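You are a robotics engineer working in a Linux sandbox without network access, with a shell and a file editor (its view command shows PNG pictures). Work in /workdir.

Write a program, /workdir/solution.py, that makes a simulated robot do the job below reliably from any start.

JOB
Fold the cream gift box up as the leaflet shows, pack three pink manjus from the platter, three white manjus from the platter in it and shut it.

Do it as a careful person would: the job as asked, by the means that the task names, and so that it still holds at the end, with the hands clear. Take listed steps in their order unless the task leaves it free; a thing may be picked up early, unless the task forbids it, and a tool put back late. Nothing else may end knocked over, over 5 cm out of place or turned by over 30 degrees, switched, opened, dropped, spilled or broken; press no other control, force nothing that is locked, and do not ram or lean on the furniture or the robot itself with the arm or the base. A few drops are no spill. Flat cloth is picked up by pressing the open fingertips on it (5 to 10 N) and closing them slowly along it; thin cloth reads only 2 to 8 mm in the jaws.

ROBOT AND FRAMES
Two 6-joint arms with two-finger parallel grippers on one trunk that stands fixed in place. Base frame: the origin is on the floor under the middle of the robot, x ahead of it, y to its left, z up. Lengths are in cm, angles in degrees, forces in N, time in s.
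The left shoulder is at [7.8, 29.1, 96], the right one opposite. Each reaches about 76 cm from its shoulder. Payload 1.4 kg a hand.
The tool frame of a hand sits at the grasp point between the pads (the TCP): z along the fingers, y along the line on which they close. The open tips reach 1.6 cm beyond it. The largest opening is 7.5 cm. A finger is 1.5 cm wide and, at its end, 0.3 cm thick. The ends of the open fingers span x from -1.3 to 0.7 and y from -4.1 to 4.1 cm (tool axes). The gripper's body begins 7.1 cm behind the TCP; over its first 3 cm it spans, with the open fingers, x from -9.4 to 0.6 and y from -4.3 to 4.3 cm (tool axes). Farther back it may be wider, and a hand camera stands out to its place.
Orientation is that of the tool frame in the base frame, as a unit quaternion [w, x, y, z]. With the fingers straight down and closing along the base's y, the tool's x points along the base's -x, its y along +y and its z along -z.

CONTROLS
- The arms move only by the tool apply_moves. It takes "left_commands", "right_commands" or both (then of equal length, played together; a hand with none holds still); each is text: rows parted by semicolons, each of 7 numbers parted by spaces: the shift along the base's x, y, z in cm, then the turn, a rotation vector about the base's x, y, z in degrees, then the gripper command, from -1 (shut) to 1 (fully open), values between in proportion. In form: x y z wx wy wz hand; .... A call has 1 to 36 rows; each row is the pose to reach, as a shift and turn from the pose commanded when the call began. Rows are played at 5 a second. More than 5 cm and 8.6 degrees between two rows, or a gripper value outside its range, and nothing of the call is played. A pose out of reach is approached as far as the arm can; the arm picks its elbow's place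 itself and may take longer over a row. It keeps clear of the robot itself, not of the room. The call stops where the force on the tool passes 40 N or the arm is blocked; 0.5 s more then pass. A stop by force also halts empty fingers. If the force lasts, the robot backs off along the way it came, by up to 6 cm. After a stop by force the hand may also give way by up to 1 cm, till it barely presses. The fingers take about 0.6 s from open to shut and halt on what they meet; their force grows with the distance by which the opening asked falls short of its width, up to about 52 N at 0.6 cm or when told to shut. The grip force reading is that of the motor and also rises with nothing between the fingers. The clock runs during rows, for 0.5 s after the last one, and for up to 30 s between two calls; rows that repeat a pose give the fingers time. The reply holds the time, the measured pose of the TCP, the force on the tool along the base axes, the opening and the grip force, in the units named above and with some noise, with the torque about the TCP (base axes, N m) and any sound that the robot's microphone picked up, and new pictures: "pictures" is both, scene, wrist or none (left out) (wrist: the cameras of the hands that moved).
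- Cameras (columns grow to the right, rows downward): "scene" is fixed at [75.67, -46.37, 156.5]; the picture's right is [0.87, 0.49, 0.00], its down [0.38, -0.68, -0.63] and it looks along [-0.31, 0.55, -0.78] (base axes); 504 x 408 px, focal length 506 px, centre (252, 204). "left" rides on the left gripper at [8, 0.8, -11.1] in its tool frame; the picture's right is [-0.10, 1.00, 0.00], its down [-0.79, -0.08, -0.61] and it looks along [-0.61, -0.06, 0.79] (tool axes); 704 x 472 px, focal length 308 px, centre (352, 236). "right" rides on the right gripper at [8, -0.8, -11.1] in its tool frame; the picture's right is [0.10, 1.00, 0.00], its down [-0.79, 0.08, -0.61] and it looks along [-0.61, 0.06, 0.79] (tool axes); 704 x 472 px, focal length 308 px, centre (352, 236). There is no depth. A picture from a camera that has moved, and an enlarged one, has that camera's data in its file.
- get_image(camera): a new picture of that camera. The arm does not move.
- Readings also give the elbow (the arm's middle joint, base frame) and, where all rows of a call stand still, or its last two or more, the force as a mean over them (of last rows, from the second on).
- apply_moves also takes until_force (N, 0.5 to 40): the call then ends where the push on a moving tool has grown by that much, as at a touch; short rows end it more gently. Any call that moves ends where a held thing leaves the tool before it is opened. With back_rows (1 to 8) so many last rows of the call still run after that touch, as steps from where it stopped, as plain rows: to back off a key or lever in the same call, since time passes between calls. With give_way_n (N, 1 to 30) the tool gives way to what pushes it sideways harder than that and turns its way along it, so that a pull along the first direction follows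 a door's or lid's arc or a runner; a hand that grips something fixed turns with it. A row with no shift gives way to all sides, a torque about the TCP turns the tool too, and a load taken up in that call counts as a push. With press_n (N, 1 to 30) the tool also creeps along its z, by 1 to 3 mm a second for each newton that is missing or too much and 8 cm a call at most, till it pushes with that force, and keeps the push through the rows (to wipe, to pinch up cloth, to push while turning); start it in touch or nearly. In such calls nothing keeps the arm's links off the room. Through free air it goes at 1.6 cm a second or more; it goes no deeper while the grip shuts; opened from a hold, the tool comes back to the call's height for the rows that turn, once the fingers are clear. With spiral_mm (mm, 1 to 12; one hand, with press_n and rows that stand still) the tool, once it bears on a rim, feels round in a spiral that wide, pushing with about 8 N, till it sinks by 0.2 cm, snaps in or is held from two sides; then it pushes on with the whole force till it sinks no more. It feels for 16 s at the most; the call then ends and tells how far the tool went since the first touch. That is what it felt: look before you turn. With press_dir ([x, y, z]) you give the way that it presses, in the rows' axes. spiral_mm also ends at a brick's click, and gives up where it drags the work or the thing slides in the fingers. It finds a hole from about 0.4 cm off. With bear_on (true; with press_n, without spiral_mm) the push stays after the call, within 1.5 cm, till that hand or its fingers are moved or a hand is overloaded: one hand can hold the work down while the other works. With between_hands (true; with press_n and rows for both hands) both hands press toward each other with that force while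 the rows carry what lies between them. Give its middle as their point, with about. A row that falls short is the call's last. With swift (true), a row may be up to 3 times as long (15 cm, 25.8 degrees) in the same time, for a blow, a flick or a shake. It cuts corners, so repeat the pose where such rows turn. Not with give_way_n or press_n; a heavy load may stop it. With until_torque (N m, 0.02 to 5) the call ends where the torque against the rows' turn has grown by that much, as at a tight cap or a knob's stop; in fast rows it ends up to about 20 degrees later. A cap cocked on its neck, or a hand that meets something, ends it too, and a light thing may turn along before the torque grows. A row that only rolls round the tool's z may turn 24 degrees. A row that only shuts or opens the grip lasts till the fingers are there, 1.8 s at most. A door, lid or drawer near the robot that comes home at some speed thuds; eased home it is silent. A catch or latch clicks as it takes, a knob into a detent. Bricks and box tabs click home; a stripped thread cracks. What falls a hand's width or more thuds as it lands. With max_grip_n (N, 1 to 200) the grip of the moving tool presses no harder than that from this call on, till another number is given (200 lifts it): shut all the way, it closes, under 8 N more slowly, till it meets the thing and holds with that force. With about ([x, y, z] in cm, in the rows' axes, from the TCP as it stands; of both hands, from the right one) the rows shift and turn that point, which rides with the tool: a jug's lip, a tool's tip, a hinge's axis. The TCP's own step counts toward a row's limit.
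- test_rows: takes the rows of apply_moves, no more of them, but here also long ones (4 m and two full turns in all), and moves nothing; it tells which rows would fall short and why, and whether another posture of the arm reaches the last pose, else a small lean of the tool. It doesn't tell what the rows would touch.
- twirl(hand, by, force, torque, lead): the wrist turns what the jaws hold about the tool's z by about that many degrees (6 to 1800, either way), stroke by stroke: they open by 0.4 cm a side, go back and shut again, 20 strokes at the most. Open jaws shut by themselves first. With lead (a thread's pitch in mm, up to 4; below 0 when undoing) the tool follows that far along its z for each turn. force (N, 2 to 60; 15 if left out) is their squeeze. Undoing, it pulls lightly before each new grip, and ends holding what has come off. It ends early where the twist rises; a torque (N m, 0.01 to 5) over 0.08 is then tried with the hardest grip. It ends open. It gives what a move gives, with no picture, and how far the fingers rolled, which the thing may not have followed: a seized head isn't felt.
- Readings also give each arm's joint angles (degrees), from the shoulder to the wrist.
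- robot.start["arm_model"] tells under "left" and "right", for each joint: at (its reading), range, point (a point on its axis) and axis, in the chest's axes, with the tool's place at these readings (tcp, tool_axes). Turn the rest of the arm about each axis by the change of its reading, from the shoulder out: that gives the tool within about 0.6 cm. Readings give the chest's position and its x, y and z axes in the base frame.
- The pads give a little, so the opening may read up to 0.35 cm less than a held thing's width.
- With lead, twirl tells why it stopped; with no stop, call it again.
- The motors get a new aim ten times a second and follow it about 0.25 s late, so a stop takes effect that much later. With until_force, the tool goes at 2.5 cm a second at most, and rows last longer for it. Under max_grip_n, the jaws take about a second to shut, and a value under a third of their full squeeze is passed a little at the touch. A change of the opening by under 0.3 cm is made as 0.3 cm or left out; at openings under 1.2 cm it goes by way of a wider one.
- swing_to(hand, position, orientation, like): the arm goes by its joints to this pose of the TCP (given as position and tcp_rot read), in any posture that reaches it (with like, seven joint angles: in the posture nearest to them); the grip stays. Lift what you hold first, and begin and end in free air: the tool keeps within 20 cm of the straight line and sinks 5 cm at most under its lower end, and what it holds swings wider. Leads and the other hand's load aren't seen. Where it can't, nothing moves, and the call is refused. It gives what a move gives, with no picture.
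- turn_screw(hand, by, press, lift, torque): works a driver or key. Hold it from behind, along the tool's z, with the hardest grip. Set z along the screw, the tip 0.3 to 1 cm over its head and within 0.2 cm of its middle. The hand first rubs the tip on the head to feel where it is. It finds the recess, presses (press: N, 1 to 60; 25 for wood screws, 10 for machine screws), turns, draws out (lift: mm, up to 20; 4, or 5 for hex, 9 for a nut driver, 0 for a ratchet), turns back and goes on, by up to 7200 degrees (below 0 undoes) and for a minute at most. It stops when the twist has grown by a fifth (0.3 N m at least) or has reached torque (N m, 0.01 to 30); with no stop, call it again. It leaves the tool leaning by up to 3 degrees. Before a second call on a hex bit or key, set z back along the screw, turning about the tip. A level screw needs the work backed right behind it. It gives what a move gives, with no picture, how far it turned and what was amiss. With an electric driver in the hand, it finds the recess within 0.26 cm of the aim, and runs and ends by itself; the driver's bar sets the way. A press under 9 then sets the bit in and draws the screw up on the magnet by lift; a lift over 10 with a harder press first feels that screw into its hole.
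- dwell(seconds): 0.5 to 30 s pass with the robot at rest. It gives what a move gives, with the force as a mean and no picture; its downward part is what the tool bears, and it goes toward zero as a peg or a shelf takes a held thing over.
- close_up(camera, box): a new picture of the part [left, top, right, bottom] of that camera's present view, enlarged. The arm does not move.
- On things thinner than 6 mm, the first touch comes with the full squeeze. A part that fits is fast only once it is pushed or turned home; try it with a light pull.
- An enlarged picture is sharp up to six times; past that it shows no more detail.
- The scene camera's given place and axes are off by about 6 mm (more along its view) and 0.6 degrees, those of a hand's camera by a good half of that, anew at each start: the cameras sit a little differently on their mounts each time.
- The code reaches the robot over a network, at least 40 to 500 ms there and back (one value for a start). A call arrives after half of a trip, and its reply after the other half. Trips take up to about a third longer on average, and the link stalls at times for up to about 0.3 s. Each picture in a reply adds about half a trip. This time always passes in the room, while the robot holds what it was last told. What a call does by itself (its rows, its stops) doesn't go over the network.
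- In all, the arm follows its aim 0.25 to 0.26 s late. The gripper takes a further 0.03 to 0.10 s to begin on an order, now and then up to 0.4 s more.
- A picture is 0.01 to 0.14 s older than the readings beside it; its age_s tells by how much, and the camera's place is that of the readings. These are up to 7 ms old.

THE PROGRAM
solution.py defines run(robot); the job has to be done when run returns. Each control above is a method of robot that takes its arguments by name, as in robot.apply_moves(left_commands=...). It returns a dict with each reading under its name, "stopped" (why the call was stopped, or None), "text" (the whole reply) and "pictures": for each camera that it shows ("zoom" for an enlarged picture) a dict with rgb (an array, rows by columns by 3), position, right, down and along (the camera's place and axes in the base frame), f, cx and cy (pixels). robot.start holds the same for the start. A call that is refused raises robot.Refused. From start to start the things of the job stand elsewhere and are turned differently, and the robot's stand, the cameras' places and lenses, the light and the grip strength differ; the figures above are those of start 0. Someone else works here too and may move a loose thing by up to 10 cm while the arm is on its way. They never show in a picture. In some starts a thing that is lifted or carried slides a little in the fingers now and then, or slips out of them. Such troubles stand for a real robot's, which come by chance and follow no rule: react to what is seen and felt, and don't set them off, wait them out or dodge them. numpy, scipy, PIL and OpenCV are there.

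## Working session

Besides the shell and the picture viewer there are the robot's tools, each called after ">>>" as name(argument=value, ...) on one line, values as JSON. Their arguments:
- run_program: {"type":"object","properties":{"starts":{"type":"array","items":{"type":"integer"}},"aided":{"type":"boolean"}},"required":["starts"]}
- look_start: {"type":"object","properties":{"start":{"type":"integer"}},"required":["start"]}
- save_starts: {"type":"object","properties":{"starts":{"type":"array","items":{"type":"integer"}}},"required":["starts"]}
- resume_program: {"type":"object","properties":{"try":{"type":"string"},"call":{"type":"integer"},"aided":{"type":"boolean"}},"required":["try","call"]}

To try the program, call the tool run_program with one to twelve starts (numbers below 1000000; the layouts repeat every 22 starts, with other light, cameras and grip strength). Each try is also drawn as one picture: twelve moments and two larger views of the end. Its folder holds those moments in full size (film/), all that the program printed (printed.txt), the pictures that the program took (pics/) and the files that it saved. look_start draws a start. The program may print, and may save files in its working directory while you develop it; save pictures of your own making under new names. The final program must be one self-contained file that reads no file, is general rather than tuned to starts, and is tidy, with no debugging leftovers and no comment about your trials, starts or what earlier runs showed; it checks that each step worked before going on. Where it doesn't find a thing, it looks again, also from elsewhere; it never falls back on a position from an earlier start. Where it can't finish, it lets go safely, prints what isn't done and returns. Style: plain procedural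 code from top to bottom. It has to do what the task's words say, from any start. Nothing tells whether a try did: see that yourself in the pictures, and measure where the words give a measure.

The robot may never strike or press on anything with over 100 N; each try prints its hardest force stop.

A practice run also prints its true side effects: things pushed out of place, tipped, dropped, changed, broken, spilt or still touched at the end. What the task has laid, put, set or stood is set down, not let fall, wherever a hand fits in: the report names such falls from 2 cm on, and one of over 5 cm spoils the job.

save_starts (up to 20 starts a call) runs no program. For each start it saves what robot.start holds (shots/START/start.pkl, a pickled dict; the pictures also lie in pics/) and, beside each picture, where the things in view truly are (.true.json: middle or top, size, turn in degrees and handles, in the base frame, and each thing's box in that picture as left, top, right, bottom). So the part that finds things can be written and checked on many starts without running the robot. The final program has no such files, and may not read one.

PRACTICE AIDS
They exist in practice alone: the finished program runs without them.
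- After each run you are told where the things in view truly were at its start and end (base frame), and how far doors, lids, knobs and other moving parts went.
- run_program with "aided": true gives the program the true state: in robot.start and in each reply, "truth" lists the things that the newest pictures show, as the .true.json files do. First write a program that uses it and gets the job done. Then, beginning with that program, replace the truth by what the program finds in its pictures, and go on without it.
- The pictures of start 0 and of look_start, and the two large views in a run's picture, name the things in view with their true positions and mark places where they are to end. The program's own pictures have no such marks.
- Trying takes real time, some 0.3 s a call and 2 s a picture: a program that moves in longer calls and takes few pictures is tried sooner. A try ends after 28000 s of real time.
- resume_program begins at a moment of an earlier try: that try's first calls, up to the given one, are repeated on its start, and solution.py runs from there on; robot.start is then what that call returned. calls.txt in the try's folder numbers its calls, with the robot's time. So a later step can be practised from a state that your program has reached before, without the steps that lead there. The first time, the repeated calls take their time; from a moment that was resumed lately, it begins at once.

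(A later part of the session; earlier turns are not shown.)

```bash
cd /workdir; cat src/5_fold.py
```

```text
# ---------------------------------------------------------------- holding the box and working on it

def persist(what, done, step, creases, place=None, tries=5):
    """Repeat a step, each time a little differently, until a look at the box shows that it has worked."""
    for attempt in range(tries + 1):
        if done():
            return
        if attempt == tries:
            raise Trouble('could not ' + what)
        if place:
            S['attempt'] = attempt
            place()
        S['attempt'] = attempt
        try:
            step()
        except Trouble as trouble:
            print('Trying to %s: %s' % (what, trouble))
            withdraw()
        S['attempt'] = 0
        look(*creases)


def angle(name):
    return S['angle'].get(name, 0.0)


def finger(R, toward, point, gap, push, **state):
    """A waypoint that puts the tip of one finger, the one that lies in the direction given, at a point."""
    return way(point - np.sign(R[:, 1] @ toward) * gap / 2 * R[:, 1], R, gap, push, **state)


def holds(spots, path, force, states=()):
    """Ways for a hand to press the card down at one of the spots while the path is played."""
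    strongest = max((w['push'] * [1, 1, 0] for w in path if w['push'] is not None), key=np.linalg.norm)
    states = [w['angle'] for w, v in zip(path, path[1:] + [way()]) if w['angle'] != v['angle']] + list(states)
    moments = [way(push=np.zeros(3), **state) for state in states] + [way(push=-0.7 * strongest)]

    def helpers(h):
        options = []
        for (x, y, extra), pitch, side in product(spots, (-15, 0, 15, 25, 35, 45), range(-30, 31, 15)):
            p = W(x, y, 0.3)
            load = force * (max(0, pitch - 15) / 150 * radial(h, p) - UP)
            for roll in range(-90, 91, 45):
                R = tool(h, p, pitch, side, roll)
                cost = extra + abs(pitch) / 60 + max(0, pitch - 25) / 15 + abs(side) / 40 + abs(roll) / 300
                path = [dict(w, p=p, R=R, gap=0.0, push=load + w['push']) for w in moments] + [way(p - 2.5 * R[:, 2], R, 0.0)]
                options.append((cost, h, path, ('table',)))
        return options
    return helpers


def in_line(a, b):
    """The cost of holding beside the line of the working hand's push."""
    w = max((w for w in a['path'] if w['push'] is not None), key=lambda w: np.linalg.norm(w['push'][:2]))
    return abs(cross(w['p'] - b['path'][0]['p'], w['push'])[2]) / 22


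def take_places(options, spots, what, force, extra=in_line, states=()):
    """Choose a path, set the other hand lightly on the box and go to the path's beginning."""
    a, b = choose_pair(options, holds(spots, options[0][2], force, states), what, extra)
    h, w = b['hand'], b['path'][0]
    travel(h, w['p'] - 2.5 * w['R'][:, 2], w['R'], 0.0, confirm_box)
    S['holder'] = h
    move(speed=0.7, **{h: [way(w['p'] + 0.4 * UP), way(w['p'], push=6 * unit(w['push']))]})
    if pose(h)[0][2] > TABLE + 1.5:
        raise Trouble('the holding hand has met something')
    travel(a['hand'], *[a['path'][0][key] for key in ('p', 'R', 'gap')])
    return a, b


def work(a, b, path, speed=1.0, hold=0, **options):
    """Play a path while the other hand presses and takes up most of the sideways force."""
    load = b['path'][0]['push']
    counter = [way(push=None if w['push'] is None else load - 0.7 * w['push'] * [1, 1, 0]) for w in path]
    for left in range(4, 0, -1):
        try:
            move(speed=speed, hold=hold, options=options, **{a['hand']: path, b['hand']: counter})
            break
        except Slip:
            show('slip')  #D
            if left == 1 or len(path) > 1:
                raise
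    if np.linalg.norm(miss(a['hand'])) > 3:
        raise Trouble('the %s hand is held up' % a['hand'])


def trimmed(a, b, w):
    """Go to a waypoint, adding to the push what the hand's error shows to be missing."""
    h = a['hand']
    for _ in range(5):
        work(a, b, [dict(w, push=w['push'] + a.setdefault('trim', np.zeros(3)))], 0.6)
        T, O, P, A = chain(h, S['aim'][h])
        J = np.radians(cross(A, T + O @ TIP - P))
        trim = a['trim'] + 0.7 * np.linalg.solve(0.573 * J.T @ (GIVE[:, None] * J), miss(h))
        a['trim'] = trim * min(1, 8 / max(np.linalg.norm(trim), 1e-6))
        if np.linalg.norm(miss(h)) < 0.45:
            break


def back_off(a, b, path):
    """Let the panel spring back along the given waypoints, and lift the hand."""
    path = [dict(w, push=np.zeros(3)) for w in path]
    work(a, b, path + [way(path[-1]['p'] + 3.5 * UP)])


def release(h):
    p, R = aim(h)
    move(speed=1.0, **{h: [way(push=np.zeros(3)), way(p - 2.5 * R[:, 2])]})
    S['holder'] = None


def leave(a, b):
    release(b['hand'])
    park(a['hand'], b['hand'])


# ---------------------------------------------------------------- moving the box

def side_grips():
    """Ways to take the box by a standing side."""
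    options = []
    for h, (name, sx), y, camera, lean in product(HANDS, (('ls', -1), ('rs', 1)), (-4, 0, 3, 5.5), (-1, 1), (0, 0.3, 0.6)):
        if angle(name) > 60:
            R = leaning((0, lean, -1), (0, camera, 0))
            p = on_panel(name, sx * 13.2, y)[0]
            path = [way(p - 4 * R[:, 2], R, 4.0), way(p, R, 4.0), way(p, R, 0.0)]
            options.append((abs(y - 3) / 10 + 2 * lean, h, path, (name,)))
    return options


def base_presses():
    """Ways to drag the box with both open fingertips on its base."""
    options = []
    for h, x, y, pitch, roll in product(HANDS, (-4, 0, 4), (-3, 3), (0, 15, 30, 45), (0, -45, 45)):
        if not (pitch and roll):
            p = W(x, y, 0.3)
            R = tool(h, p, pitch, 0, roll)
            path = [way(p - 3 * R[:, 2], R, 7.0), way(p + 0.4 * UP, R, 7.0), way(p, R, 7.0, -9 * UP)]
            options.append((3 + pitch / 40 + abs(x) / 10 + (y < 0) / 2, h, path, ('table',)))
    return options


def carry(goal):
    """Slide the box to another place and bearing. Fingertips on its base slip, and take it only part of the way."""
    def at_goal(path):
        return [dict(w, p=goal[0] + spin @ (w['p'] - now[0]), R=spin @ w['R']) for w in path[::-1]]

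    now, found = S['box'], []
    spin = goal[1] @ now[1].T
    for cost, h, path, touch in side_grips() + base_presses():
        S['box'] = goal
        room = rate(h, at_goal(path), touch)[0]
        S['box'] = now
        if room > 0:
            found.append((cost + max(0, 1.5 - room), h, path, touch))
    a = choose(found, 'move the box')
    h, path, end = a['hand'], a['path'], at_goal(a['path'])
    travel(h, path[0]['p'], path[0]['R'], path[0]['gap'], confirm_box)
    move(speed=1.0, hold=3, options=dict(max_grip_n=200), **{h: path[1:]})
    if end[0]['gap']:
        lead = end[0]['push'] + 4 * unit(end[0]['p'] - path[-1]['p'])
        move(speed=1.0, spin=3, hold=1, **{h: [way(push=lead), dict(end[0], push=lead)]}); show('dragged', [h])  #S
        place_box((0.6 * goal[0] + 0.4 * now[0], turn(0.3 * rotvec(spin)) @ now[1]))
    else:
        move(speed=1.0, spin=3, hold=1, **{h: dict(end[0], p=end[0]['p'] + 0.2 * UP)}); show('moved', [h])  #S
        place_box(goal)
    move(speed=1.0, **{h: [dict(end[1], push=np.zeros(3)), way(), way(), end[2]]})
    park(h)


def beside_platter(box, shift=0):
    """The room on the table between the box at a place and the platter, were that shifted."""
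    corners, (centre, axes, half) = corners_of(box), S['things']['platter']
    outline = np.concatenate(np.linspace(corners, np.roll(corners, -1, 0), 12))
    return box_distance(((outline - centre - shift) @ axes)[:, :2], half[:2]).min()


def work_place(u, v, on_table=9.0, aside=1.3):
    """The box at its bearing and as near to the given place as the other things and the table's edge allow."""
    v, farthest = max(v, S['front'] + on_table), S['back'] - corners_of((np.zeros(3), np.eye(3)))[:, 1].max()
    for left, back in sorted(product(np.arange(0, 16, 0.25), (0, 0.75, 1.5)), key=lambda d: d[0] + d[1] / 2):
        box = BEARING @ [u - left, min(v + back, farthest), TABLE], BEARING
        if beside_platter(box) > aside:
            break
    return box


def bring(*place):
    """Get the box to a work place; where the work has failed twice, set it there more exactly."""
    def there():
        off = np.linalg.norm(S['box'][0] - work_place(*place)[0]), abs(rotvec(S['box'][1] @ BEARING.T)[2])
        return max(off[0] / 1.5, off[1] / 4) < next(limits, 1.0)

    limits = iter([0.4] * (S['attempt'] == 2))
    persist('move the box', there, lambda: carry(work_place(*place)), ())


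# ---------------------------------------------------------------- folding

def brush(name, x, y, outward, states, camera, tilt, lift, squeeze, follow=0.0, lean=0.0):
    """Waypoints that raise a flat panel by the grip of one pad on its edge."""
    edge, P0 = on_panel(name, x, y)
    out = P0 @ [*outward, 0]
    along = cross(UP, out)
    R0 = frame(-UP - 0.07 * out + tilt * along, camera * along)
    path = [finger(R0, out, edge + d * out + (z - 0.15) * UP, 6.5, -down * UP - inward * out)
            for d, z, down, inward in ((1.2, 2.5, 0, 0), (1.1, 0.5, 0, 0), (0.9, 0, 2.5, 0), (0, 0, 2.5, squeeze))]
    for i, state in enumerate(states):
        edge, P = on_panel(name, x, y, **state)
        R = turn(follow * rotvec(P @ P0.T)) @ turn(lean * i / len(states) * along) @ R0
        push = P @ [-squeeze * outward[0], -squeeze * outward[1], lift * min(1, (i + 1) / 3)]
        path.append(finger(R, out, edge - 0.15 * P[:, 2], 6.5, push, **state))
    return path + [way(path[-1]['p'] + 1.5 * out, R, 6.5, np.zeros(3), **state)]


def scoop(name, x, y, outward, states, forces, squeeze, camera, tilt, deep=1.5, gap=3.8):
    """Waypoints that push a raised panel over: with a pad behind its edge, past the upright with the tip on its face."""
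    out, path = V(*outward, 0), []
    along = cross(UP, out)
    for state, force in zip(states, forces):
        edge, P = on_panel(name, x, y, **state)
        r, t = P @ [*outward, 0], P[:, 2]
        slope = np.degrees(np.arctan2(r @ UP, r @ out))
        lean = np.interp(slope, [35, 90], [0.2, 0.07])
        depth = np.interp(slope, [30, 70], [deep - 0.55, deep])
        point = edge - 0.15 * t - depth * (unit(UP + lean * out) if slope < 90 else r)
        point[2] = max(point[2], TABLE)
        push = force * t - np.interp(slope, [25, 70], [squeeze, 0]) * r
        R = frame(-UP - lean * out + tilt * along, camera * along)
        path.append(finger(R, out, point, np.interp(slope, [25, 75], [6.5, gap]), push, **state))
    first = path[0]
    low = -1.5 * UP * (first['p'][2] < TABLE + 0.8)
    before = dict(first, p=first['p'] + 1.2 * out, push=low)
    above = dict(before, p=before['p'] + (deep + 2) * UP, push=np.zeros(3))
    return [above, before, dict(first, push=first['push'] * [1, 1, 0] + low)] + path


# Points on a panel's edge, its outward direction, places to hold the card, and the force that its crease takes.
FOLDS = {'ls': ([(-15.2, y) for y in range(-6, 7, 2)], (-1, 0), list(product((3, 6), (-5, -2.5, 0, 2.5, 5))), 3.8),
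         'rs': ([(15.2, y) for y in range(-6, 7, 2)], (1, 0), list(product((-3, -6), (-5, -2.5, 0, 2.5, 5))), 3.8),
         'llw': ([(-13.95, y) for y in (19, 21, 23)], (-1, 0), list(product((2, 4.5, 7), (15.5, 17.5, 19.5))), 4.8),
         'rlw': ([(13.95, y) for y in (19, 21, 23)], (1, 0), list(product((-2, -4.5, -7), (15.5, 17.5, 19.5))), 4.8),
         'lf': ([(x, 31.35) for x in (-6, -3, 0, 3, 6)], (0, 1), list(product((-6, -3, 0, 3, 6), (17.5, 19))), 4.5)}


def fold_up(name, last):
    """Raise a side, a wing or the flap from the table and bend it to the given angle."""
    points, outward, spots, force = FOLDS[name]
    now, side = angle(name), name in ('ls', 'rs')
    first = max(now, 10)
    angles = np.linspace(first, last, max(4, int(last - first) // 9))
    forces = force * np.interp(angles, [first, first + 13, max(100, first + 14), 162], [0.2, 0.8, 0.9, 1.6])
    if side:
        forces = forces + np.interp(angles, [128, 145], [0, 2.5]) if last > 100 else np.ones(len(angles))
    lift = force * (1, 1.15, 0.9, 1.3)[S['attempt'] % 4]
    touch = ('table', name) + (name[0] + 'fe', name[0] + 'be') * side
    options = []
    for h, point, camera, tilt in product(HANDS, points, (-1, 1), (0, -0.1, 0.1, -0.2, 0.2)):
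        path = scoop(name, *point, outward, [{name: a} for a in angles], forces, 1.4 * force, camera, tilt)
        if now < 6:
            states = [{name: a} for a in range(5, 36, 5)]
            path = brush(name, *point, outward, states, camera, tilt, lift, 2.1 * max(lift, 4.5)) + path[1:]
        options.append((abs(tilt) * 10 + side * (abs(point[1]) / 12 + (SIDE[h] == outward[0])), h, path, touch))
    a, b = take_places(options, [(x, y, 0) for x, y in spots], 'fold the ' + TITLES[name], 19.0 + 3 * (S['attempt'] > 0))
    path = a['path']
    if now < 6:
        work(a, b, path[1:4], 0.6)
        work(a, b, path[4:11], 1.5, 12); show('up', [a['hand']])  #S
        work(a, b, path[11:12])
        path = path[11:]
    work(a, b, path[1:3], 0.5)
    work(a, b, path[3:], hold=1); show('over', [a['hand']])  #S
    if last > 100:
        call('dwell', seconds=8)
    back_off(a, b, path[-2:len(path) * 4 // 9:-1])
    S['angle'][name] = 0.66 * (last - 10) if last > 100 else 85
    leave(a, b)


def fold_ear(name, last):
    """Pinch an ear from above, so far out that the fingers clear the side, and turn it round its upright crease."""
    sx, sy, wall = (1 if name[0] == 'r' else -1), (1 if name[1] == 'b' else -1), name[0] + 's'
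    strokes, options = ([(0, last), (0, 105)] if angle(name) < 40 else [(0, last), (14, last)]), []
    leans = [(lean, lean) for lean in np.arange(-4, 5) * 0.15] + [(0.6, 0.3), (0.8, 0.4)]
    for h, camera, lean, upright, (ahead, end) in product(HANDS, (-1, 1), leans, (84, 87, 90), strokes):
        slant = np.arctan(lean[1]) + 0.74 * (camera == sy)
        out, path = np.clip(10.6 + 2.3 * np.tan(slant), 11, 12.6), []
        for a, s in zip(np.linspace(angle(name), end, 11), [min(angle(wall), upright)] + [upright] * 10):
            point = on_panel(name, sx * 12.9, sy * out, **{name: a, wall: s})[0]
            P = on_panel(name, 0, 0, **{name: max(a, angle(name) + ahead), wall: upright})[1]
            R = P @ frame([-sx, sy * np.interp(a, [20, 150], lean), 0], [0, camera, 0])
            path.append(way(point, R, 0.0, np.zeros(3), **{name: a, wall: s}))
        sprung = min(path, key=lambda w: abs(w['angle'][name] - 0.62 * end))
        before, after = [[dict(w, p=w['p'] - back * w['R'][:, 2], gap=3.0) for back in (4, 0)] for w in (path[0], sprung)]
        cost = 2 * abs(lean[0]) + np.ptp(lean) + (upright - 84) / 8 + ahead / 20 + (3 if end < last else 9 * max(0, slant - 0.55))
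        options.append((cost, h, before + path + after[::-1], (name, wall)))
    spots = [(-sx * x, -sy * y, max(0, abs(y) - 5) / 15) for x in (0, 5.5) for y in (-10.5, -4.5, 0, 4.5, 10.5)]
    spots += [(x, 17, 0.9) for x in (-6, 0, 6)]
    a, b = take_places(options, spots, 'fold the ' + TITLES[name], 12.0, lambda a, b: 0.0)
    path = a['path']
    work(a, b, path[1:2])
    work(a, b, path[2:3], hold=5, max_grip_n=25); show('pinch', [a['hand']])  #S
    work(a, b, path[3:-2], hold=1); show('over', [a['hand']])  #S
    call('dwell', seconds=7)
    work(a, b, [w for w in path[-3:1:-1] if w['angle'][name] >= path[-1]['angle'][name]]); show('back', [a['hand']])  #S
    work(a, b, path[-2:-1], hold=3)
    work(a, b, path[-1:], max_grip_n=200)
    S['angle'].update(path[-1]['angle'])
    leave(a, b)


def set_crease(name, fold, last, least, most, place):
    """Fold a panel, further each time, until it stays at the least angle."""
    tried = []

    def step():
        short = least + 3 - angle(name) if tried and angle(name) > least - 14 else 0
        tried.append(min(most, (tried or [last])[-1] + short / 0.66))
        fold(name, tried[-1])

    persist('fold the ' + TITLES[name], lambda: angle(name) >= least, step, (name,), place)


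def lift_front():
    """Raise the front strip a little by its side edge."""
    states = [dict(fw=a, wt=0.15 * a, iw=0.15 * a) for a in (1, 2.5, 5, 8, 12, 16, 20, 24, 28, 32)]
    options = []
    for h, sx, camera, follow in product(HANDS, (-1, 1), (-1, 1), (0, 0.3, 0.6)):
        path = brush('iw', sx * 9.72, -15.5, (sx, 0), states, camera, 0, 1.5, 9.0, follow, 10)
        path.append(dict(path[-1], p=path[-1]['p'] + 3 * UP))
        options.append(((SIDE[h] == sx) + 1 - follow, h, path, ('table', 'iw', 'wt', 'fw')))
    a, b = take_places(options, list(product((-4, -2, 0, 2, 4), (-6.5, -5, -3), [0])), 'lift the front', 23.0)
    work(a, b, a['path'][1:4], 0.6)
    work(a, b, a['path'][4:-2], 1.5); show('up', [a['hand']])  #S
    call('dwell', seconds=4)
    work(a, b, a['path'][-2:])
    S['angle']['fw'] = 12
    leave(a, b)


def raise_front():
    """Raise the front wall, and crease the wall top by turning the pinched inner wall against it."""
    angles, total = np.linspace(angle('fw'), 78, 9), angle('wt') + angle('iw')
    states = [strip_at(a, total + np.interp(a, [angles[0], angles[0] + 30], [0, 12])) for a in angles]
    options = []
    for h, x, camera, tilt, low in product(HANDS, (-2.5, 0, 2.5), (-1, 1), (0, -0.15, 0.15), (8, 16, 26)):
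        path = scoop('iw', x, -18.22, (0, -1), states, [1.7] * 9, 2.0, camera, tilt, 2.0, 6.5)
        G = frame([tilt, 1, 0], [camera, 0, 0])
        for fw, bend, force in [(76, 14, 0), (76, 14, 0), (60, 35, 4), (43, 58, 5), (low + 8, 80, 6), (low, 92, 6), (30, 60, 0)]:
            state = strip_at(fw, bend)
            point, P = on_panel('iw', x, -15.2, **state)
            push = on_panel('fw', 0, 0, **state)[1] @ [0, -force, -0.8 * force]
            path.append(way(point, P @ G, 3.0 * (len(path) == 12), push, **state))
        path += [dict(path[-1], gap=4.0), dict(path[-1], p=path[-1]['p'] - 4.5 * path[-1]['R'][:, 2], gap=4.0)]
        options.append((abs(x) / 12 + abs(tilt) * 5 + abs(low - 16) / 30, h, path, ('table', 'iw', 'wt', 'fw')))
    spots = [(x, y, max(0, y) / 5) for x in (-6, -3, 0, 3, 6) for y in (-1, 1.5, 4)]
    a, b = take_places(options, spots, 'raise the front', 18.0)
    h, path = a['hand'], a['path']
    work(a, b, path[1:12]); show('over', [h])  #S
    work(a, b, path[12:13], 0.7)
    work(a, b, path[13:14], 3.0, 4, max_grip_n=200); show('pinch', [h])  #S
    work(a, b, path[14:18], hold=1); show('bent', [h])  #S
    call('dwell', seconds=7)
    for w in path[18:]:
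        work(a, b, [w], hold=2)
    S['angle'].update(strip_at(26, 55))
    leave(a, b)


# The front wall's angle, the total bend of the wall top and the downward push, on the way over the ears and to the pinch.
ROLL = [(80, 88, 3), (84, 103, 4), (87, 118, 6), (89, 131, 8)]
CLOSE = [(90, 141, 11), (90, 148, 14), (90, 155, 17)]
LOCKED = dict(fw=90, wt=80, iw=100, rs=90, ls=90, rfe=90, lfe=90)


def roll_paths():
    """Ways to push the front strip over the ears with one finger, to pinch it, and to tip the hand till its palm lies on it."""
    inward, options = V(0, 1, 0), []
    fw, total = angle('fw'), angle('wt') + angle('iw')
    states = [(fw - 12, total, 0)] + [(fw + f * max(0, 74 - fw), total + 12 * f, 2 * f) for f in np.linspace(0, 1, 4)]
    states += [s for s in ROLL if s[1] > min(total + 15, 125)] + CLOSE
    for h, camera, tilt, lean in product(HANDS, (-1, 1), (0, 0.15, -0.15), (0.1, 0.2)):
        x, path = 3.8 * camera, []
        for fw, total, force in states:
            R = leaning((tilt * camera, lean * np.interp(total, [100, 150], [1, 0]), -1), (camera, 0, 0))
            state = strip_at(fw, total)
            point, P = on_panel('iw', x, -17.3, **state)
            point = point - 0.15 * P[:, 2] - np.interp(fw + total, [50, 85, 97, 163, 180], [1.1, 0.55, 0.3, 0.22, 0]) * inward
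            wall = on_panel('fw', x, -12.75, **state)[0] - 0.15 * inward
            span = abs((point - wall) @ R[:, 1]) + np.interp(fw + total, [187, 205, 220], [1.7, 0.7, 0.2])
            push = force * P[:, 2] * ([1, 1, 1] if force < 2.5 else UP) if force < 10 else -force * UP
            path.append(finger(R, inward, point, min(span, 7.5) * (fw + total > 110), push, **state))
        shut = [way(W(x, -7.25, 2.3), R, 0.0, np.zeros(3), **strip_at(90, 180))
                for R in (R, leaning((0.53 * camera, 0, -1), (camera, 0, 0)))]
        path = [dict(path[0], p=path[0]['p'] + 3 * UP)] + path + shut
        options.append((abs(tilt) * 5 + (0.2 - lean) * 3, h, path, ('iw', 'wt', 'fw', 'rfe', 'lfe', 'base', 'palm')))
    return options


def press_home(h, force, lever):
    """Bear on the wall top with the palm, tipping the hand on so that the fingers take none of the load."""
    T, O = true_chain(h, led(h, S['aim'][h], -force * UP, PALM))[:2]
    spin = turn(lever * O[:, 1])
    move(speed=1.4, **{h: way(T + O @ PALM + spin @ O @ (TIP - PALM), spin @ O)}); show('down', [h])  #S
    call('dwell', seconds=2); show('dwell', [h])  #S


def roll_front():
    """Roll the front strip over the ears, pinch it and press it down till its tabs click into the base."""
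    spots = [(x, y, max(0, y - 2) / 5) for x in (-6, -3, 0, 3, 6) for y in (2, 4, 5.5)]
    swing = [strip_at(93, total) for total in range(60, 130, 10)]
    a, b = take_places(roll_paths(), spots, 'roll the front', 16.0, lambda a, b: 0.0, swing)
    h, (*path, upright, tipped), S['clicks'] = a['hand'], a['path'], 0
    work(a, b, path[1:6]); show('raised', [h])  #S
    for w in path[6:-3]:
        trimmed(a, b, w); show('roll %d' % sum(w['angle'].values()), [h])  #S
    for w in path[-3:]:
        if pose(h)[0][2] > TABLE + 2.85:
            work(a, b, [dict(w, gap=0.0)], 0.6, 1, max_grip_n=12); show('close', [h])  #S
    for grip, force, lever in ((10, 29, 8), (10, 32, 10), (10, 32, 14), (16, 35, 14), (6, 35, 10), (10, 35, 18)):
        with suppress(Stop):
            work(a, b, [dict(upright, push=-6 * UP)], hold=4, max_grip_n=200); show('pinch', [h])  #S
        pinched = S['reply'][h + '_finger_gap'] < 1.15
        if pinched and pose(h)[0][2] < TABLE + 3.2:
            with suppress(Stop):
                work(a, b, [tipped], hold=1, max_grip_n=grip); show('tipped', [h])  #S
                press_home(h, force, lever)
            if S['clicks'] >= 2:
                break
            work(a, b, [tipped]); show('relaxed', [h])  #S
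        with suppress(Stop):
            sink = np.clip(2 - 3 * miss(h)[2], 0, 7) if pinched else 15
            work(a, b, [dict(upright, push=-sink * UP)], hold=3, max_grip_n=5); show('seat', [h])  #S
    else:
        work(a, b, [dict(upright, gap=7.5)], hold=5)
        raise Trouble('the tabs do not click')
    S['angle'].update(LOCKED)
    withdraw()


def tilt_tray(last):
    """Crease the back wall by tipping the tray over it while the lid lies on the table."""
    states = [dict(base=a, bw=a) for a in np.linspace(0, last, 6)]
    options = []
    for h, sx, y, lean, flip in product(HANDS, (-1, 1), (-3, 0, 3), (0, 0.2, 0.4, 0.6, 0.8), (-1, 1)):
        name, toward = 'ls' if sx < 0 else 'rs', unit([-sx, lean, 0])
        G = frame(toward, flip * cross(UP, toward))
        places = [on_panel(name, sx * 12.6, y, **state) for state in states]
        path = [way(p, P @ G, 0.0, -3 * UP * (i > 0), **states[i]) for i, (p, P) in enumerate(places)]
        opened = [dict(path[0], p=path[0]['p'] - back * path[0]['R'][:, 2], gap=4.0) for back in (5, 0)]
        options.append((abs(y) / 6 + abs(lean - 0.4), h, opened + path, (name,)))
    a = choose(options, 'crease the back wall')
    h, path = a['hand'], a['path']
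    travel(h, path[0]['p'], path[0]['R'], 4.0, confirm_box)
    move(speed=1.0, hold=3, options=dict(max_grip_n=200), **{h: path[1:3]})
    move(speed=1.0, spin=3, **{h: path[3:]})
    call('dwell', seconds=6)
    move(speed=1.0, spin=3, hold=1, **{h: path[-2:1:-1]})
    move(speed=1.0, **{h: [path[1], way(), way(), path[0]]})
    S['angle']['bw'] = 0.42 * last
    park(h)


def raise_a_side():
    """Raise a side where the blank lies, so that there is something to carry it by; drag a far blank nearer first."""
    far = S['attempt'] < 3 and max(from_shoulder(h, S['box'][0]) for h in HANDS) > 58.5
    for name in () if far else ('rs', 'ls') if S['attempt'] == 4 else ('ls', 'rs'):
        with suppress(NoRoom):
            return fold_up(name, 147)
    carry(work_place(17, 36, 9, 2))


def fold_tray():
    """Steps 2 to 6 of the leaflet: the sides, the ears and the double front wall."""
    def straighten():
        bring(22, 39, 9 if angle('fw') > 6 else 16)
        for name in tops:
            persist('straighten the ' + TITLES[name], lambda: angle(name) > min(tops[name] - 4, 80),
                    lambda: fold_up(name, 94), (name,), tries=3)

    tops = {}
    persist('raise a side', lambda: max(angle('ls'), angle('rs')) > 60, raise_a_side, ('ls', 'rs'), tries=7)
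    for name in ('ls', 'rs'):
        set_crease(name, fold_up, 147, 78, 152, lambda: bring(17, 36, 9, 3))
        tops[name] = angle(name)
    for name, last in (('lbe', 154), ('rbe', 154), ('rfe', 150)):
        set_crease(name, fold_ear, last, 84, 166, lambda: bring(16.5, 35.5))
    set_crease('lfe', fold_ear, 150, 84, 166, lambda: bring(22, 39, 16))
    persist('raise the front wall', lambda: angle('fw') > 12 and angle('wt') + angle('iw') > 30,
            lambda: raise_front() if angle('fw') > 6 else lift_front(), ('fw', 'wt'), straighten)
    persist('lock the front wall', lambda: angle('fw') > 72 and S['clicks'] >= 2, roll_front, ('fw', 'wt', 'iw'), straighten)
    S['angle'].update(LOCKED)
    S['fixed'] = set(LOCKED)


def fold_lid():
    """Steps 7 and 8 of the leaflet: the back wall, the wings and the tuck flap."""
    for name, *angles in (('lf', 113, 58, 120), ('rlw', 151, 88, 164), ('llw', 151, 88, 164)):
        set_crease(name, fold_up, *angles, lambda: bring(9.5, 26, 2.5))
    persist('raise the back wall', lambda: angle('bw') > 15, lambda: tilt_tray(60), ('bw',), lambda: bring(20, 32))
```

```bash
cd /workdir; cat src/2_box.py src/3_room.py
```

```text
# ---------------------------------------------------------------- the box

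def mirror(outline):
    return [(-x, y) for x, y in outline][::-1]


WALL = [(10.15, -7.35), (15.2, -7.35), (15.2, 7.35), (10.15, 7.35)]
BACK_EAR = [(10.45, 7.35), (15.0, 7.35), (15.0, 11.25), (14.0, 13.2), (10.45, 13.2)]
FRONT_EAR = [(x, -y) for x, y in BACK_EAR][::-1]
WING = [(9.75, 13.35), (10.55, 13.65), (11.75, 14.55), (13.05, 16.3), (13.95, 18.15), (13.95, 24.75), (9.75, 26.35)]
TAB = [(3.95, -18.22), (3.95, -18.52), (7.2, -18.52), (7.2, -18.22), (9.55, -18.22), (9.85, -13.44)]
SLOT = [(3.75, -7.15), (7.4, -7.15), (7.4, -6.69), (3.75, -6.69)]
# The flat blank: parent, a point on the crease, its axis and the outline of the base, the right and left sides,
# their back and front ears, the front wall, wall top and inner wall, the back wall, the lid, its wings and its flap.
PANELS = {
    'base': (None, (0, 7.65), (-1, 0), [(-10.15, -7.65), (10.15, -7.65), (10.15, 7.65), (-10.15, 7.65)]),
    'rs': ('base', (10.15, 0), (0, -1), WALL),
    'ls': ('base', (-10.15, 0), (0, 1), mirror(WALL)),
    'rbe': ('rs', (0, 7.33), (1, 0), BACK_EAR),
    'lbe': ('ls', (0, 7.33), (1, 0), mirror(BACK_EAR)),
    'rfe': ('rs', (0, -7.33), (-1, 0), FRONT_EAR),
    'lfe': ('ls', (0, -7.33), (-1, 0), mirror(FRONT_EAR)),
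    'fw': ('base', (0, -7.65), (-1, 0), [(-10.25, -12.75), (10.25, -12.75), (10.25, -7.65), (-10.25, -7.65)]),
    'wt': ('fw', (0, -12.75), (-1, 0), [(-9.85, -13.44), (9.85, -13.44), (9.85, -12.75), (-9.85, -12.75)]),
    'iw': ('wt', (0, -13.44), (-1, 0), mirror(TAB) + TAB),
    'bw': ('base', (0, 7.65), (1, 0), [(-10.15, 7.65), (10.15, 7.65), (10.15, 12.78), (-10.15, 12.78)]),
    'l': ('bw', (0, 12.78), (1, 0), [(-9.75, 12.78), (9.75, 12.78), (9.75, 27.1), (-9.75, 27.1)]),
    'rlw': ('l', (9.75, 0), (0, -1), WING),
    'llw': ('l', (-9.75, 0), (0, 1), mirror(WING)),
    'lf': ('l', (0, 27.1), (1, 0), [(-9.2, 27.1), (9.2, 27.1), (8.05, 31.35), (-8.05, 31.35)]),
}
TITLES = {'rs': 'right side', 'ls': 'left side', 'rbe': 'right back ear', 'lbe': 'left back ear',
          'rfe': 'right front ear', 'lfe': 'left front ear', 'rlw': 'right wing', 'llw': 'left wing', 'lf': 'tuck flap'}
MIDDLES = {name: np.r_[(np.min(v[3], 0) + np.max(v[3], 0)) / 2, 0.15] for name, v in PANELS.items()}
HALVES = np.array([np.r_[np.ptp(v[3], axis=0) / 2, 0.15] for v in PANELS.values()])


def panel_poses(angle):
    """For each panel, the turn and shift that take its flat place to its folded one (box frame)."""
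    poses = {}
    for name, (parent, point, axis, _) in PANELS.items():
        R, t = poses.get(parent, (np.eye(3), np.zeros(3)))
        hinge, Rh = np.array([*point, 0.15]), turn(np.array([*axis, 0.0]) * angle.get(name, 0.0))
        poses[name] = R @ Rh, t + R @ (hinge - Rh @ hinge)
    return poses


def strip_at(fw, total):
    """The front wall's angle, with a total bend shared out between the two creases of the wall top."""
    top = np.interp(total, [-20, 0, 130, 180], [-5, 0, 12, 66])
    return dict(fw=fw, wt=top, iw=total - top)


def on_panel(name, x, y, **changes):
    """A point in the middle of the card and the panel's axes, in the base frame."""
    R, t = panel_poses({**S['angle'], **changes})[name]
    o, B = S['box']
    return o + B @ (R @ [x, y, 0.15] + t), B @ R


def W(x, y, z):
    """A point of the box frame in the base frame."""
    return S['box'][0] + V(x, y, z)


def V(x, y, z):
    """A direction of the box frame in the base frame."""
    return apply(S['box'][1], [x, y, z])


def leaning(z, camera):
    """Tool axes from the directions of the fingers and of the camera's side, in the box frame."""
    return frame(V(*z), V(*camera))


def touching(R, edge, normal, outward, depth):
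    """Fingertip place at which the shut fingers, reaching over a panel's edge by depth, touch its face; and the point of touch."""
    tips = np.array([(x, y, 0) for x in (0.6, -0.55) for y in (0.22, -0.22)]) @ R.T
    rays = np.array([(x, y, -1) for x in (0, -0.9) for y in (0.175, -0.175)]) @ R.T
    sunk = -depth - (tips @ outward).min()
    length = np.clip(-(tips @ outward + sunk) / np.maximum(rays @ outward, 1e-3), 0, 4)
    corners = np.r_[tips, tips + length[:, None] * rays]
    first = corners[np.argmax(corners @ normal)]
    place = edge + sunk * outward - (0.15 + first @ normal) * normal
    return place, place + first


# ---------------------------------------------------------------- the hand as balls (x, [y,] z, radius in tool axes)
FINGER = np.array([(0.45, 1.45, 0.11), (-0.4, 1.45, 0.11), (0.3, 0, 0.25), (-1.7, 0, 0.25), (0.25, -1.3, 0.37),
                   (-1.3, -1.3, 0.37), (-2.8, -1.3, 0.37), (0, -3, 0.7), (-2, -3, 0.7), (-3.9, -3, 0.7),
                   (-0.5, -5.9, 1.2), (-2.5, -5.5, 1.2), (-4.5, -5.1, 1.2), (-6.5, -5.7, 1.1), (-8.5, -6.2, 1.0)])
HAND = np.array([(x, s * r, z, r) for s in (1, -1) for x, z, r in FINGER]
                + [(x, y, -8.2, 1.3) for x in (-0.5, -3, -5.7, -8.3) for y in (-3.2, -1.1, 1.1, 3.2)]
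                + [(-4.4, 0, z, 3.0) for z in (-11, -14, -17, -20)] + [(-7.8, 0, -10.3, 1.4)]
                + [(x, y, -8.2, 1.0) for x in (-1.5, -7.3) for y in (-4.7, 4.7)]
                + [(x, 0, -12.3, 0.8) for x in (0, 2, 4, 6)] + [(8.7, 0, -12.2, 1.9)])
ON_FINGER = np.arange(len(HAND) + 10) < 2 * len(FINGER)
ON_PALM = np.r_[HAND[:, 2] == -8.2, [False] * 10]
SLIDE = np.outer(np.sign(HAND[:, 1]) * (1 * ON_FINGER[:-10] - (np.abs(HAND[:, 1]) > 4.5)), [0, 0.5, 0])
MARGIN = np.r_[np.where(HAND[:, 2] < -10.5, 1.0, 1.8), [1.0] * 10]
RADII = np.r_[HAND[:, 3], 3.8, np.linspace(4, 5, 9)]
BULK = [10, 14, 25, 29, 30, 33, 42, 45, 47, 49, 56, 59, 60, 62, 64, 66]


def balls(h, q, gap, model=true_chain):
    """Centres of the balls that make up the hand and the forearm."""
    T, O, P, _ = model(h, q)
    local = HAND[:, :3] + np.asarray(gap)[..., None, None] * SLIDE
    wrist, z = P[..., 4, :], O[..., 2]
    motor = wrist + 2 * unit(cross(z, cross(wrist - P[..., 5, :], z)))
    forearm = P[..., 3:4, :] + np.linspace(0, 1, 9)[:, None] * (P[..., 2:3, :] - P[..., 3:4, :])
    return np.concatenate([T[..., None, :] + local @ O.swapaxes(-1, -2), motor[..., None, :], forearm], -2)


def box_distance(points, half):
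    d = np.maximum(np.abs(points) - half, 0)
    return np.sqrt(dot(d, d))


# ---------------------------------------------------------------- finding room
BAR = np.array([(4, 0, 83.9), (12, 42, 2.4)])
WHY = [0]  #D


def radial(h, p):
    return unit((p - [6, SIDE[h] * 30, 0]) * [1, 1, 0])


def from_shoulder(h, p):
    return np.linalg.norm(p[:2] - [6, SIDE[h] * 30])


def tool(h, p, pitch, side=0, roll=0):
    """Tool axes pitched away from the shoulder, leant sideways and rolled."""
    r = radial(h, p)
    return turn(side * r) @ turn(-pitch * cross(UP, r)) @ frame(-UP, -r) @ turn(np.multiply.outer(roll, UP))


def rough_posture(h, p, R):
    """Joint angles for fingertip poses by the arm's plain geometry, or None where it is too short."""
    wrist, z = p + R @ [-4.4, 0, -18.3], R[..., 2]
    r = radial(h, wrist)
    across = cross(UP, r)
    link = unit(z - across * dot(z, across)[..., None])
    d = wrist - 7.4 * link - [6, SIDE[h] * 30, 96] - 2 * r
    cosine = (dot(d, d) - 26.4 ** 2 - 25.2 ** 2) / (2 * 26.4 * 25.2)
    if np.abs(cosine).max() > 0.985:
        return None
    bend = np.arccos(cosine)
    shoulder = np.arctan2(dot(d, r), d[..., 2]) - np.arctan2(25.2 * np.sin(bend), 26.4 + 25.2 * cosine)
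    pitch = np.arctan2(dot(link, r), link[..., 2]) % (2 * np.pi)
    axis = cross(link, across)
    q = np.stack([-SIDE[h] * np.arctan2(r[..., 1], r[..., 0]), shoulder, bend + 0.24, pitch - shoulder - bend - 0.24,
                  np.arccos(-SIDE[h] * dot(z, across)),
                  -SIDE[h] * np.arctan2(dot(R[..., 1], axis), -dot(R[..., 0], axis))], -1)
    return np.degrees(q) - S['cal'][h][:6]


def posture(h, p, R, spare=5.0):
    """Joint angles for fingertip poses, or None where one of them is out of reach."""
    lo, hi = S['arm'][h]['range']
    q = rough_posture(h, p, R)
    if q is None or np.any(q < lo - 5) or np.any(q > hi + 5):
        return None
    T, O = true_chain(h, q)[:2]
    q = rough_posture(h, 2 * p - T - O @ TIP, R @ O.swapaxes(-1, -2) @ R)
    return q if q is not None and np.all(q > lo + spare) and np.all(q < hi - spare) else None


@lru_cache(maxsize=512)
def slabs(angles):
    """Axes and middles of the panels in the box frame."""
    poses = panel_poses(dict(angles))
    return np.array([R for R, _ in poses.values()]), np.array([t + R @ MIDDLES[k] for k, (R, t) in poses.items()])


def clearance(h, q, gap, angles=({},), touch=(), push=None):
    """The room that the arm has to the robot, the table and the things on it at each posture; and its balls."""
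    true, asked = balls(h, q, gap), balls(h, q if push is None else led(h, q, push), gap, chain)
    free = {False: -RADII, True: 99 * ON_FINGER - RADII}
    room = {'robot': np.minimum(box_distance(asked - BAR[0], BAR[1]) - MARGIN, box_distance(true - BAR[0], BAR[1]) - 0.5) - RADII,
            'post': (box_distance(asked - [6, SIDE[h] * 30, 91], [1.5, 1.5, 5]) - 5.2 - RADII)[:, :-4],
            'table': true[..., 2] - TABLE + free['table' in touch]}
    for name, (centre, axes, half) in S['things'].items():
        room[name] = box_distance((true - centre) @ axes, half) + free[name in touch]
    if S['manjus']:
        d = true[:, :, None] - np.array([m['at'] for m in S['manjus']])
        beside = np.maximum(np.hypot(d[..., 0], d[..., 1]) - 0.9, 0)
        room['manjus'] = np.hypot(beside, d[..., 2]).min(-1) - 1.4 - RADII
    room = {name: r.min(-1) for name, r in room.items()}
    if 'box' in S:
        o, B = S['box']
        R, t = map(np.array, zip(*[slabs(tuple({**S['angle'], **angle}.items())) for angle in angles]))
        away = box_distance((((true - o) @ B)[:, None] - t[:, :, None]) @ R, HALVES[:, None]) - RADII
        flat = (R[..., 2, 2] > 0.99) & (t[..., 2] < 0.5) & ('table' in touch)
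        away += 99 * (flat | [name in touch for name in PANELS])[..., None] * ON_FINGER
        away += 1.2 * ('palm' in touch) * np.isin(list(PANELS), ('fw', 'wt', 'iw', 'rfe', 'lfe'))[:, None] * ON_PALM
        room.update(zip(PANELS, away.min(-1).T))
    WHY[0] = min((r.min(), k) for k, r in room.items())  #D
    return np.min(list(room.values()), 0), np.array([true, asked])


def apart(a, b, some=slice(None)):
    """The room between two arms, for each posture of the second."""
    a, b, r = a[:, :, some], b[:, :, some], RADII[some]
    gaps = [(cdist(b[i].reshape(-1, 3), a[i].reshape(-1, 3)) - np.tile(r, a.shape[1])).min(1) for i in (0, 1)]
    return (np.minimum(gaps[0] - 0.7, gaps[1] - 2.0).reshape(-1, len(r)) - r).min(1)


def rate(h, path, touch):
    """The least room along a path, and the balls that the arm fills on it."""
    q = posture(h, np.array([w['p'] for w in path]), np.array([w['R'] for w in path]))
    if q is None:
        return -99.0, None
    push = np.array([np.zeros(3) if w['push'] is None else w['push'] for w in path])
    room, filled = clearance(h, q, [w['gap'] for w in path], [w['angle'] for w in path], touch, push)
    return room.min(), filled


def ranked(options, enough=1.5, keep=200):
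    """Options (cost, hand, path, what may be touched) that have room, best first by room less cost."""
    found = []
    for cost, h, path, touch in sorted(options, key=lambda o: o[0]):
        room, filled = rate(h, path, touch)
        if room > -0.3:
            cost += 0.5 * min(S['attempt'], 2) * S['dice'].random()
            found.append(dict(cost=cost, hand=h, path=path, room=min(room, enough), balls=filled))
            found[-1]['why'] = WHY[0]  #D
        if len(found) >= keep:
            break
    return sorted(found, key=lambda o: o['cost'] - o['room'])


def choose(options, what):
    found = ranked(options)
    if not found:
        raise NoRoom('no room to ' + what)
    debug(what, found[0])  #D
    return found[0]


def choose_pair(options, helpers, what, extra=lambda a, b: 0.0):
    """The best working path together with a place for the other hand."""
    best, support = (-99.0,), {}
    for a in ranked(options):
        h = OTHER[a['hand']]
        if h not in support:
            support[h] = ranked(helpers(h), keep=600)
        if a['room'] - a['cost'] <= best[0] or not support[h]:
            continue
        bounds = apart(a['balls'][:, ::-3], np.stack([b['balls'][:, -2] for b in support[h]], 1), BULK)
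        for b, bound in zip(support[h], bounds):
            room, cost = min(a['room'], b['room']), a['cost'] + b['cost']
            if bound > -0.3 and min(room, bound) - cost > best[0] and min(room, bound) - cost - extra(a, b) > best[0]:
                room = min(room, apart(a['balls'], b['balls'][:, -3:]).min())
                if room > -0.3:
                    best = max(best, (room - cost - extra(a, b), a, b), key=lambda o: o[0])
    if len(best) == 1:
        raise NoRoom('no room to ' + what)
    debug(what, *best[1:])  #D
    return best[1:]


def joint_rows(h, stops, gap):
    """Rows that lead through the given joint angles."""
    rows = []
    for a, b in zip(stops, stops[1:]):
        marks = [chain(h, a + f * (b - a)) for f in np.linspace(0, 1, 5)]
        steps = max(max(np.linalg.norm(u[0] - v[0]) / 3.0, np.linalg.norm(rotvec(u[1] @ v[1].T)) / 6.0)
                    for u, v in zip(marks, marks[1:]))
        n = max(1, int(np.ceil(4 * steps)))
        rows += [(a + f * (b - a), gap, np.zeros(3)) for f in np.arange(1, n + 1) / n]
    return rows


def exact(h, p, R):
    q = posture(h, p, R, spare=2.0)
    if q is not None:
        q, short = solve(h, p - R @ TIP, R, q)
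        if short < 0.1:
            return q
    return None


def route(h, goal, gap):
    """Rows that lead to the given joint angles with the most room, and by how much they graze something."""
    start, k, dice = S['aim'][h], OTHER[h], S['dice']
    other = clearance(k, S['aim'][k][None], S['grip'][k], push=S['push'][k])[1]
    lo, hi = S['arm'][h]['range']

    def raised(q, height):
        T, R = true_chain(h, q)[:2]
        p = T + R @ TIP
        rise = max(0.0, TABLE + height - p[2])
        found = (exact(h, p + rise * UP - back * rise * radial(h, p), R) for back in (0.0, 0.5, 1.0) if rise)
        return [q for q in found if q is not None][:1]

    def judged(stops):
        rows = joint_rows(h, [start] + stops + [goal], gap)
        room, filled = clearance(h, np.array([start] + [row[0] for row in rows]), gap)
        room, steps = np.minimum(room, apart(other, filled)), 0.4 * np.arange(len(room))
        lack = np.maximum(np.minimum(2.0, np.minimum(room[0] + steps, room[-1] + steps[::-1])) - room, 0)
        return dict(cost=lack.max() + 0.1 * lack.sum() + 0.01 * len(rows), lack=lack.max(), stops=stops, rows=rows,
                    graze=min(room[0], room[-1], 0) - room.min())

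    best = judged([])
    for via, height in product(([], [exact(h, *parked(h))]), (8, 12, 17, 23)):
        if best['lack'] > 0.2:
            best = min(best, judged(raised(start, height) + via + raised(goal, height)), key=lambda o: o['cost'])
    for _ in range(250):
        if best['lack'] > 0.3:
            stops, i = list(best['stops']), dice.integers(len(best['stops']) + 1)
            a, b = ([start] + stops + [goal])[i:i + 2]
            moved = i < len(stops) and dice.random() < 0.6
            q = b if moved else a + dice.random() * (b - a)
            stops[i:i + moved] = [np.clip(q + dice.normal(size=6) * dice.random() * [8, 8, 10, 14, 16, 25], lo + 3, hi - 3)]
            best = min(best, judged(stops), key=lambda o: o['cost'])
    if best['lack'] > 0.5: print('   travel lack', h, round(best['lack'], 1), round(best['graze'], 1))  #D
    return best['rows'], best['graze']


def travel(h, p, R, gap=None, check=None, graze=0.3):
    """Bring a hand through free air to a fingertip pose, with a check shortly before it is there."""
    goal = exact(h, p, R)
    if goal is None:
        raise Trouble('the %s hand cannot reach %s' % (h, np.round(p, 1)))
    if S['push'][h].any():
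        move(**{h: way(push=np.zeros(3))})
    rows, grazes = route(h, goal, S['grip'][h] if gap is None else gap)
    if grazes > graze:
        raise Trouble('no free way for the %s hand' % h)
    if check:
        T, O = true_chain(h, np.array([row[0] for row in rows]))[:2]
        far = max(1, np.sum(np.linalg.norm(T + O @ TIP - p, axis=1) > 3))
        play({h: rows[:far]})
        check()
        rows = rows[far:]
    play({h: rows})


def parked(h, aside=0.0):
    p = np.array([28.0, 48, 88] if h == 'left' else [24.0, -44, 88]) + aside * np.array([-14, 10 * SIDE[h], 3])
    return p, tool(h, p, 15)


def park(*hands, aside=0.0):
    for h in hands:
        if np.linalg.norm(aim(h)[0] - parked(h, aside)[0]) > 1:
            travel(h, *parked(h, aside), graze=2.0)
        reset_command(h)


def withdraw():
    """Stop pushing, let go of the card and take the hands away, last the one that holds the box down."""
    def press(h):
        if not S['push'][h].any():
            move(**{h: way(push=-10 * UP)})

    def relax(h):
        if h in low or S['push'][h].any():
            move(speed=1.0, **{h: way(*pose(h), push=np.zeros(3))})

    def let_go(h):
        if h in low and 0.15 < S['reply'][h + '_finger_gap'] < wide[h] - 0.4:
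            move(hold=4, **{h: way(gap=wide[h])})

    def lift(h):
        p, R = aim(h)
        rise = np.clip(TABLE + 11 - p[2], 2, 8)
        ends = [p + rise * (unit(UP - R[:, 2]) - back * radial(h, p)) for back in (0, 0.3, 0.6)]
        for end in [end for end in ends if h in low and exact(h, end, R) is not None][:1]:
            move(speed=1.0, options=dict(max_grip_n=200), **{h: way(end)})
            low.remove(h)

    holder, S['holder'], S['slack'] = S['holder'], None, 6.0
    low = [h for h in HANDS if pose(h)[0][2] < TABLE + 14]
    wide = {h: min(7.5, S['reply'][h + '_finger_gap'] + (4 if holder else 2)) for h in HANDS}
    first, second = sorted(HANDS, key=lambda h: (h == holder, -pose(h)[0][2]))
    order, steps = (relax, let_go, let_go, let_go, lift, lift, park), [] if holder else [(relax, second)]
    for step in order:
        steps += [(press, second)] * bool(holder) + [(step, first)]
    for step, h in steps + [(step, second) for step in order] + [(park, first)]:
        try:
            step(h)
        except Trouble as trouble:
            print('While withdrawing: %s' % trouble)
    S['slack'] = 1.2
```

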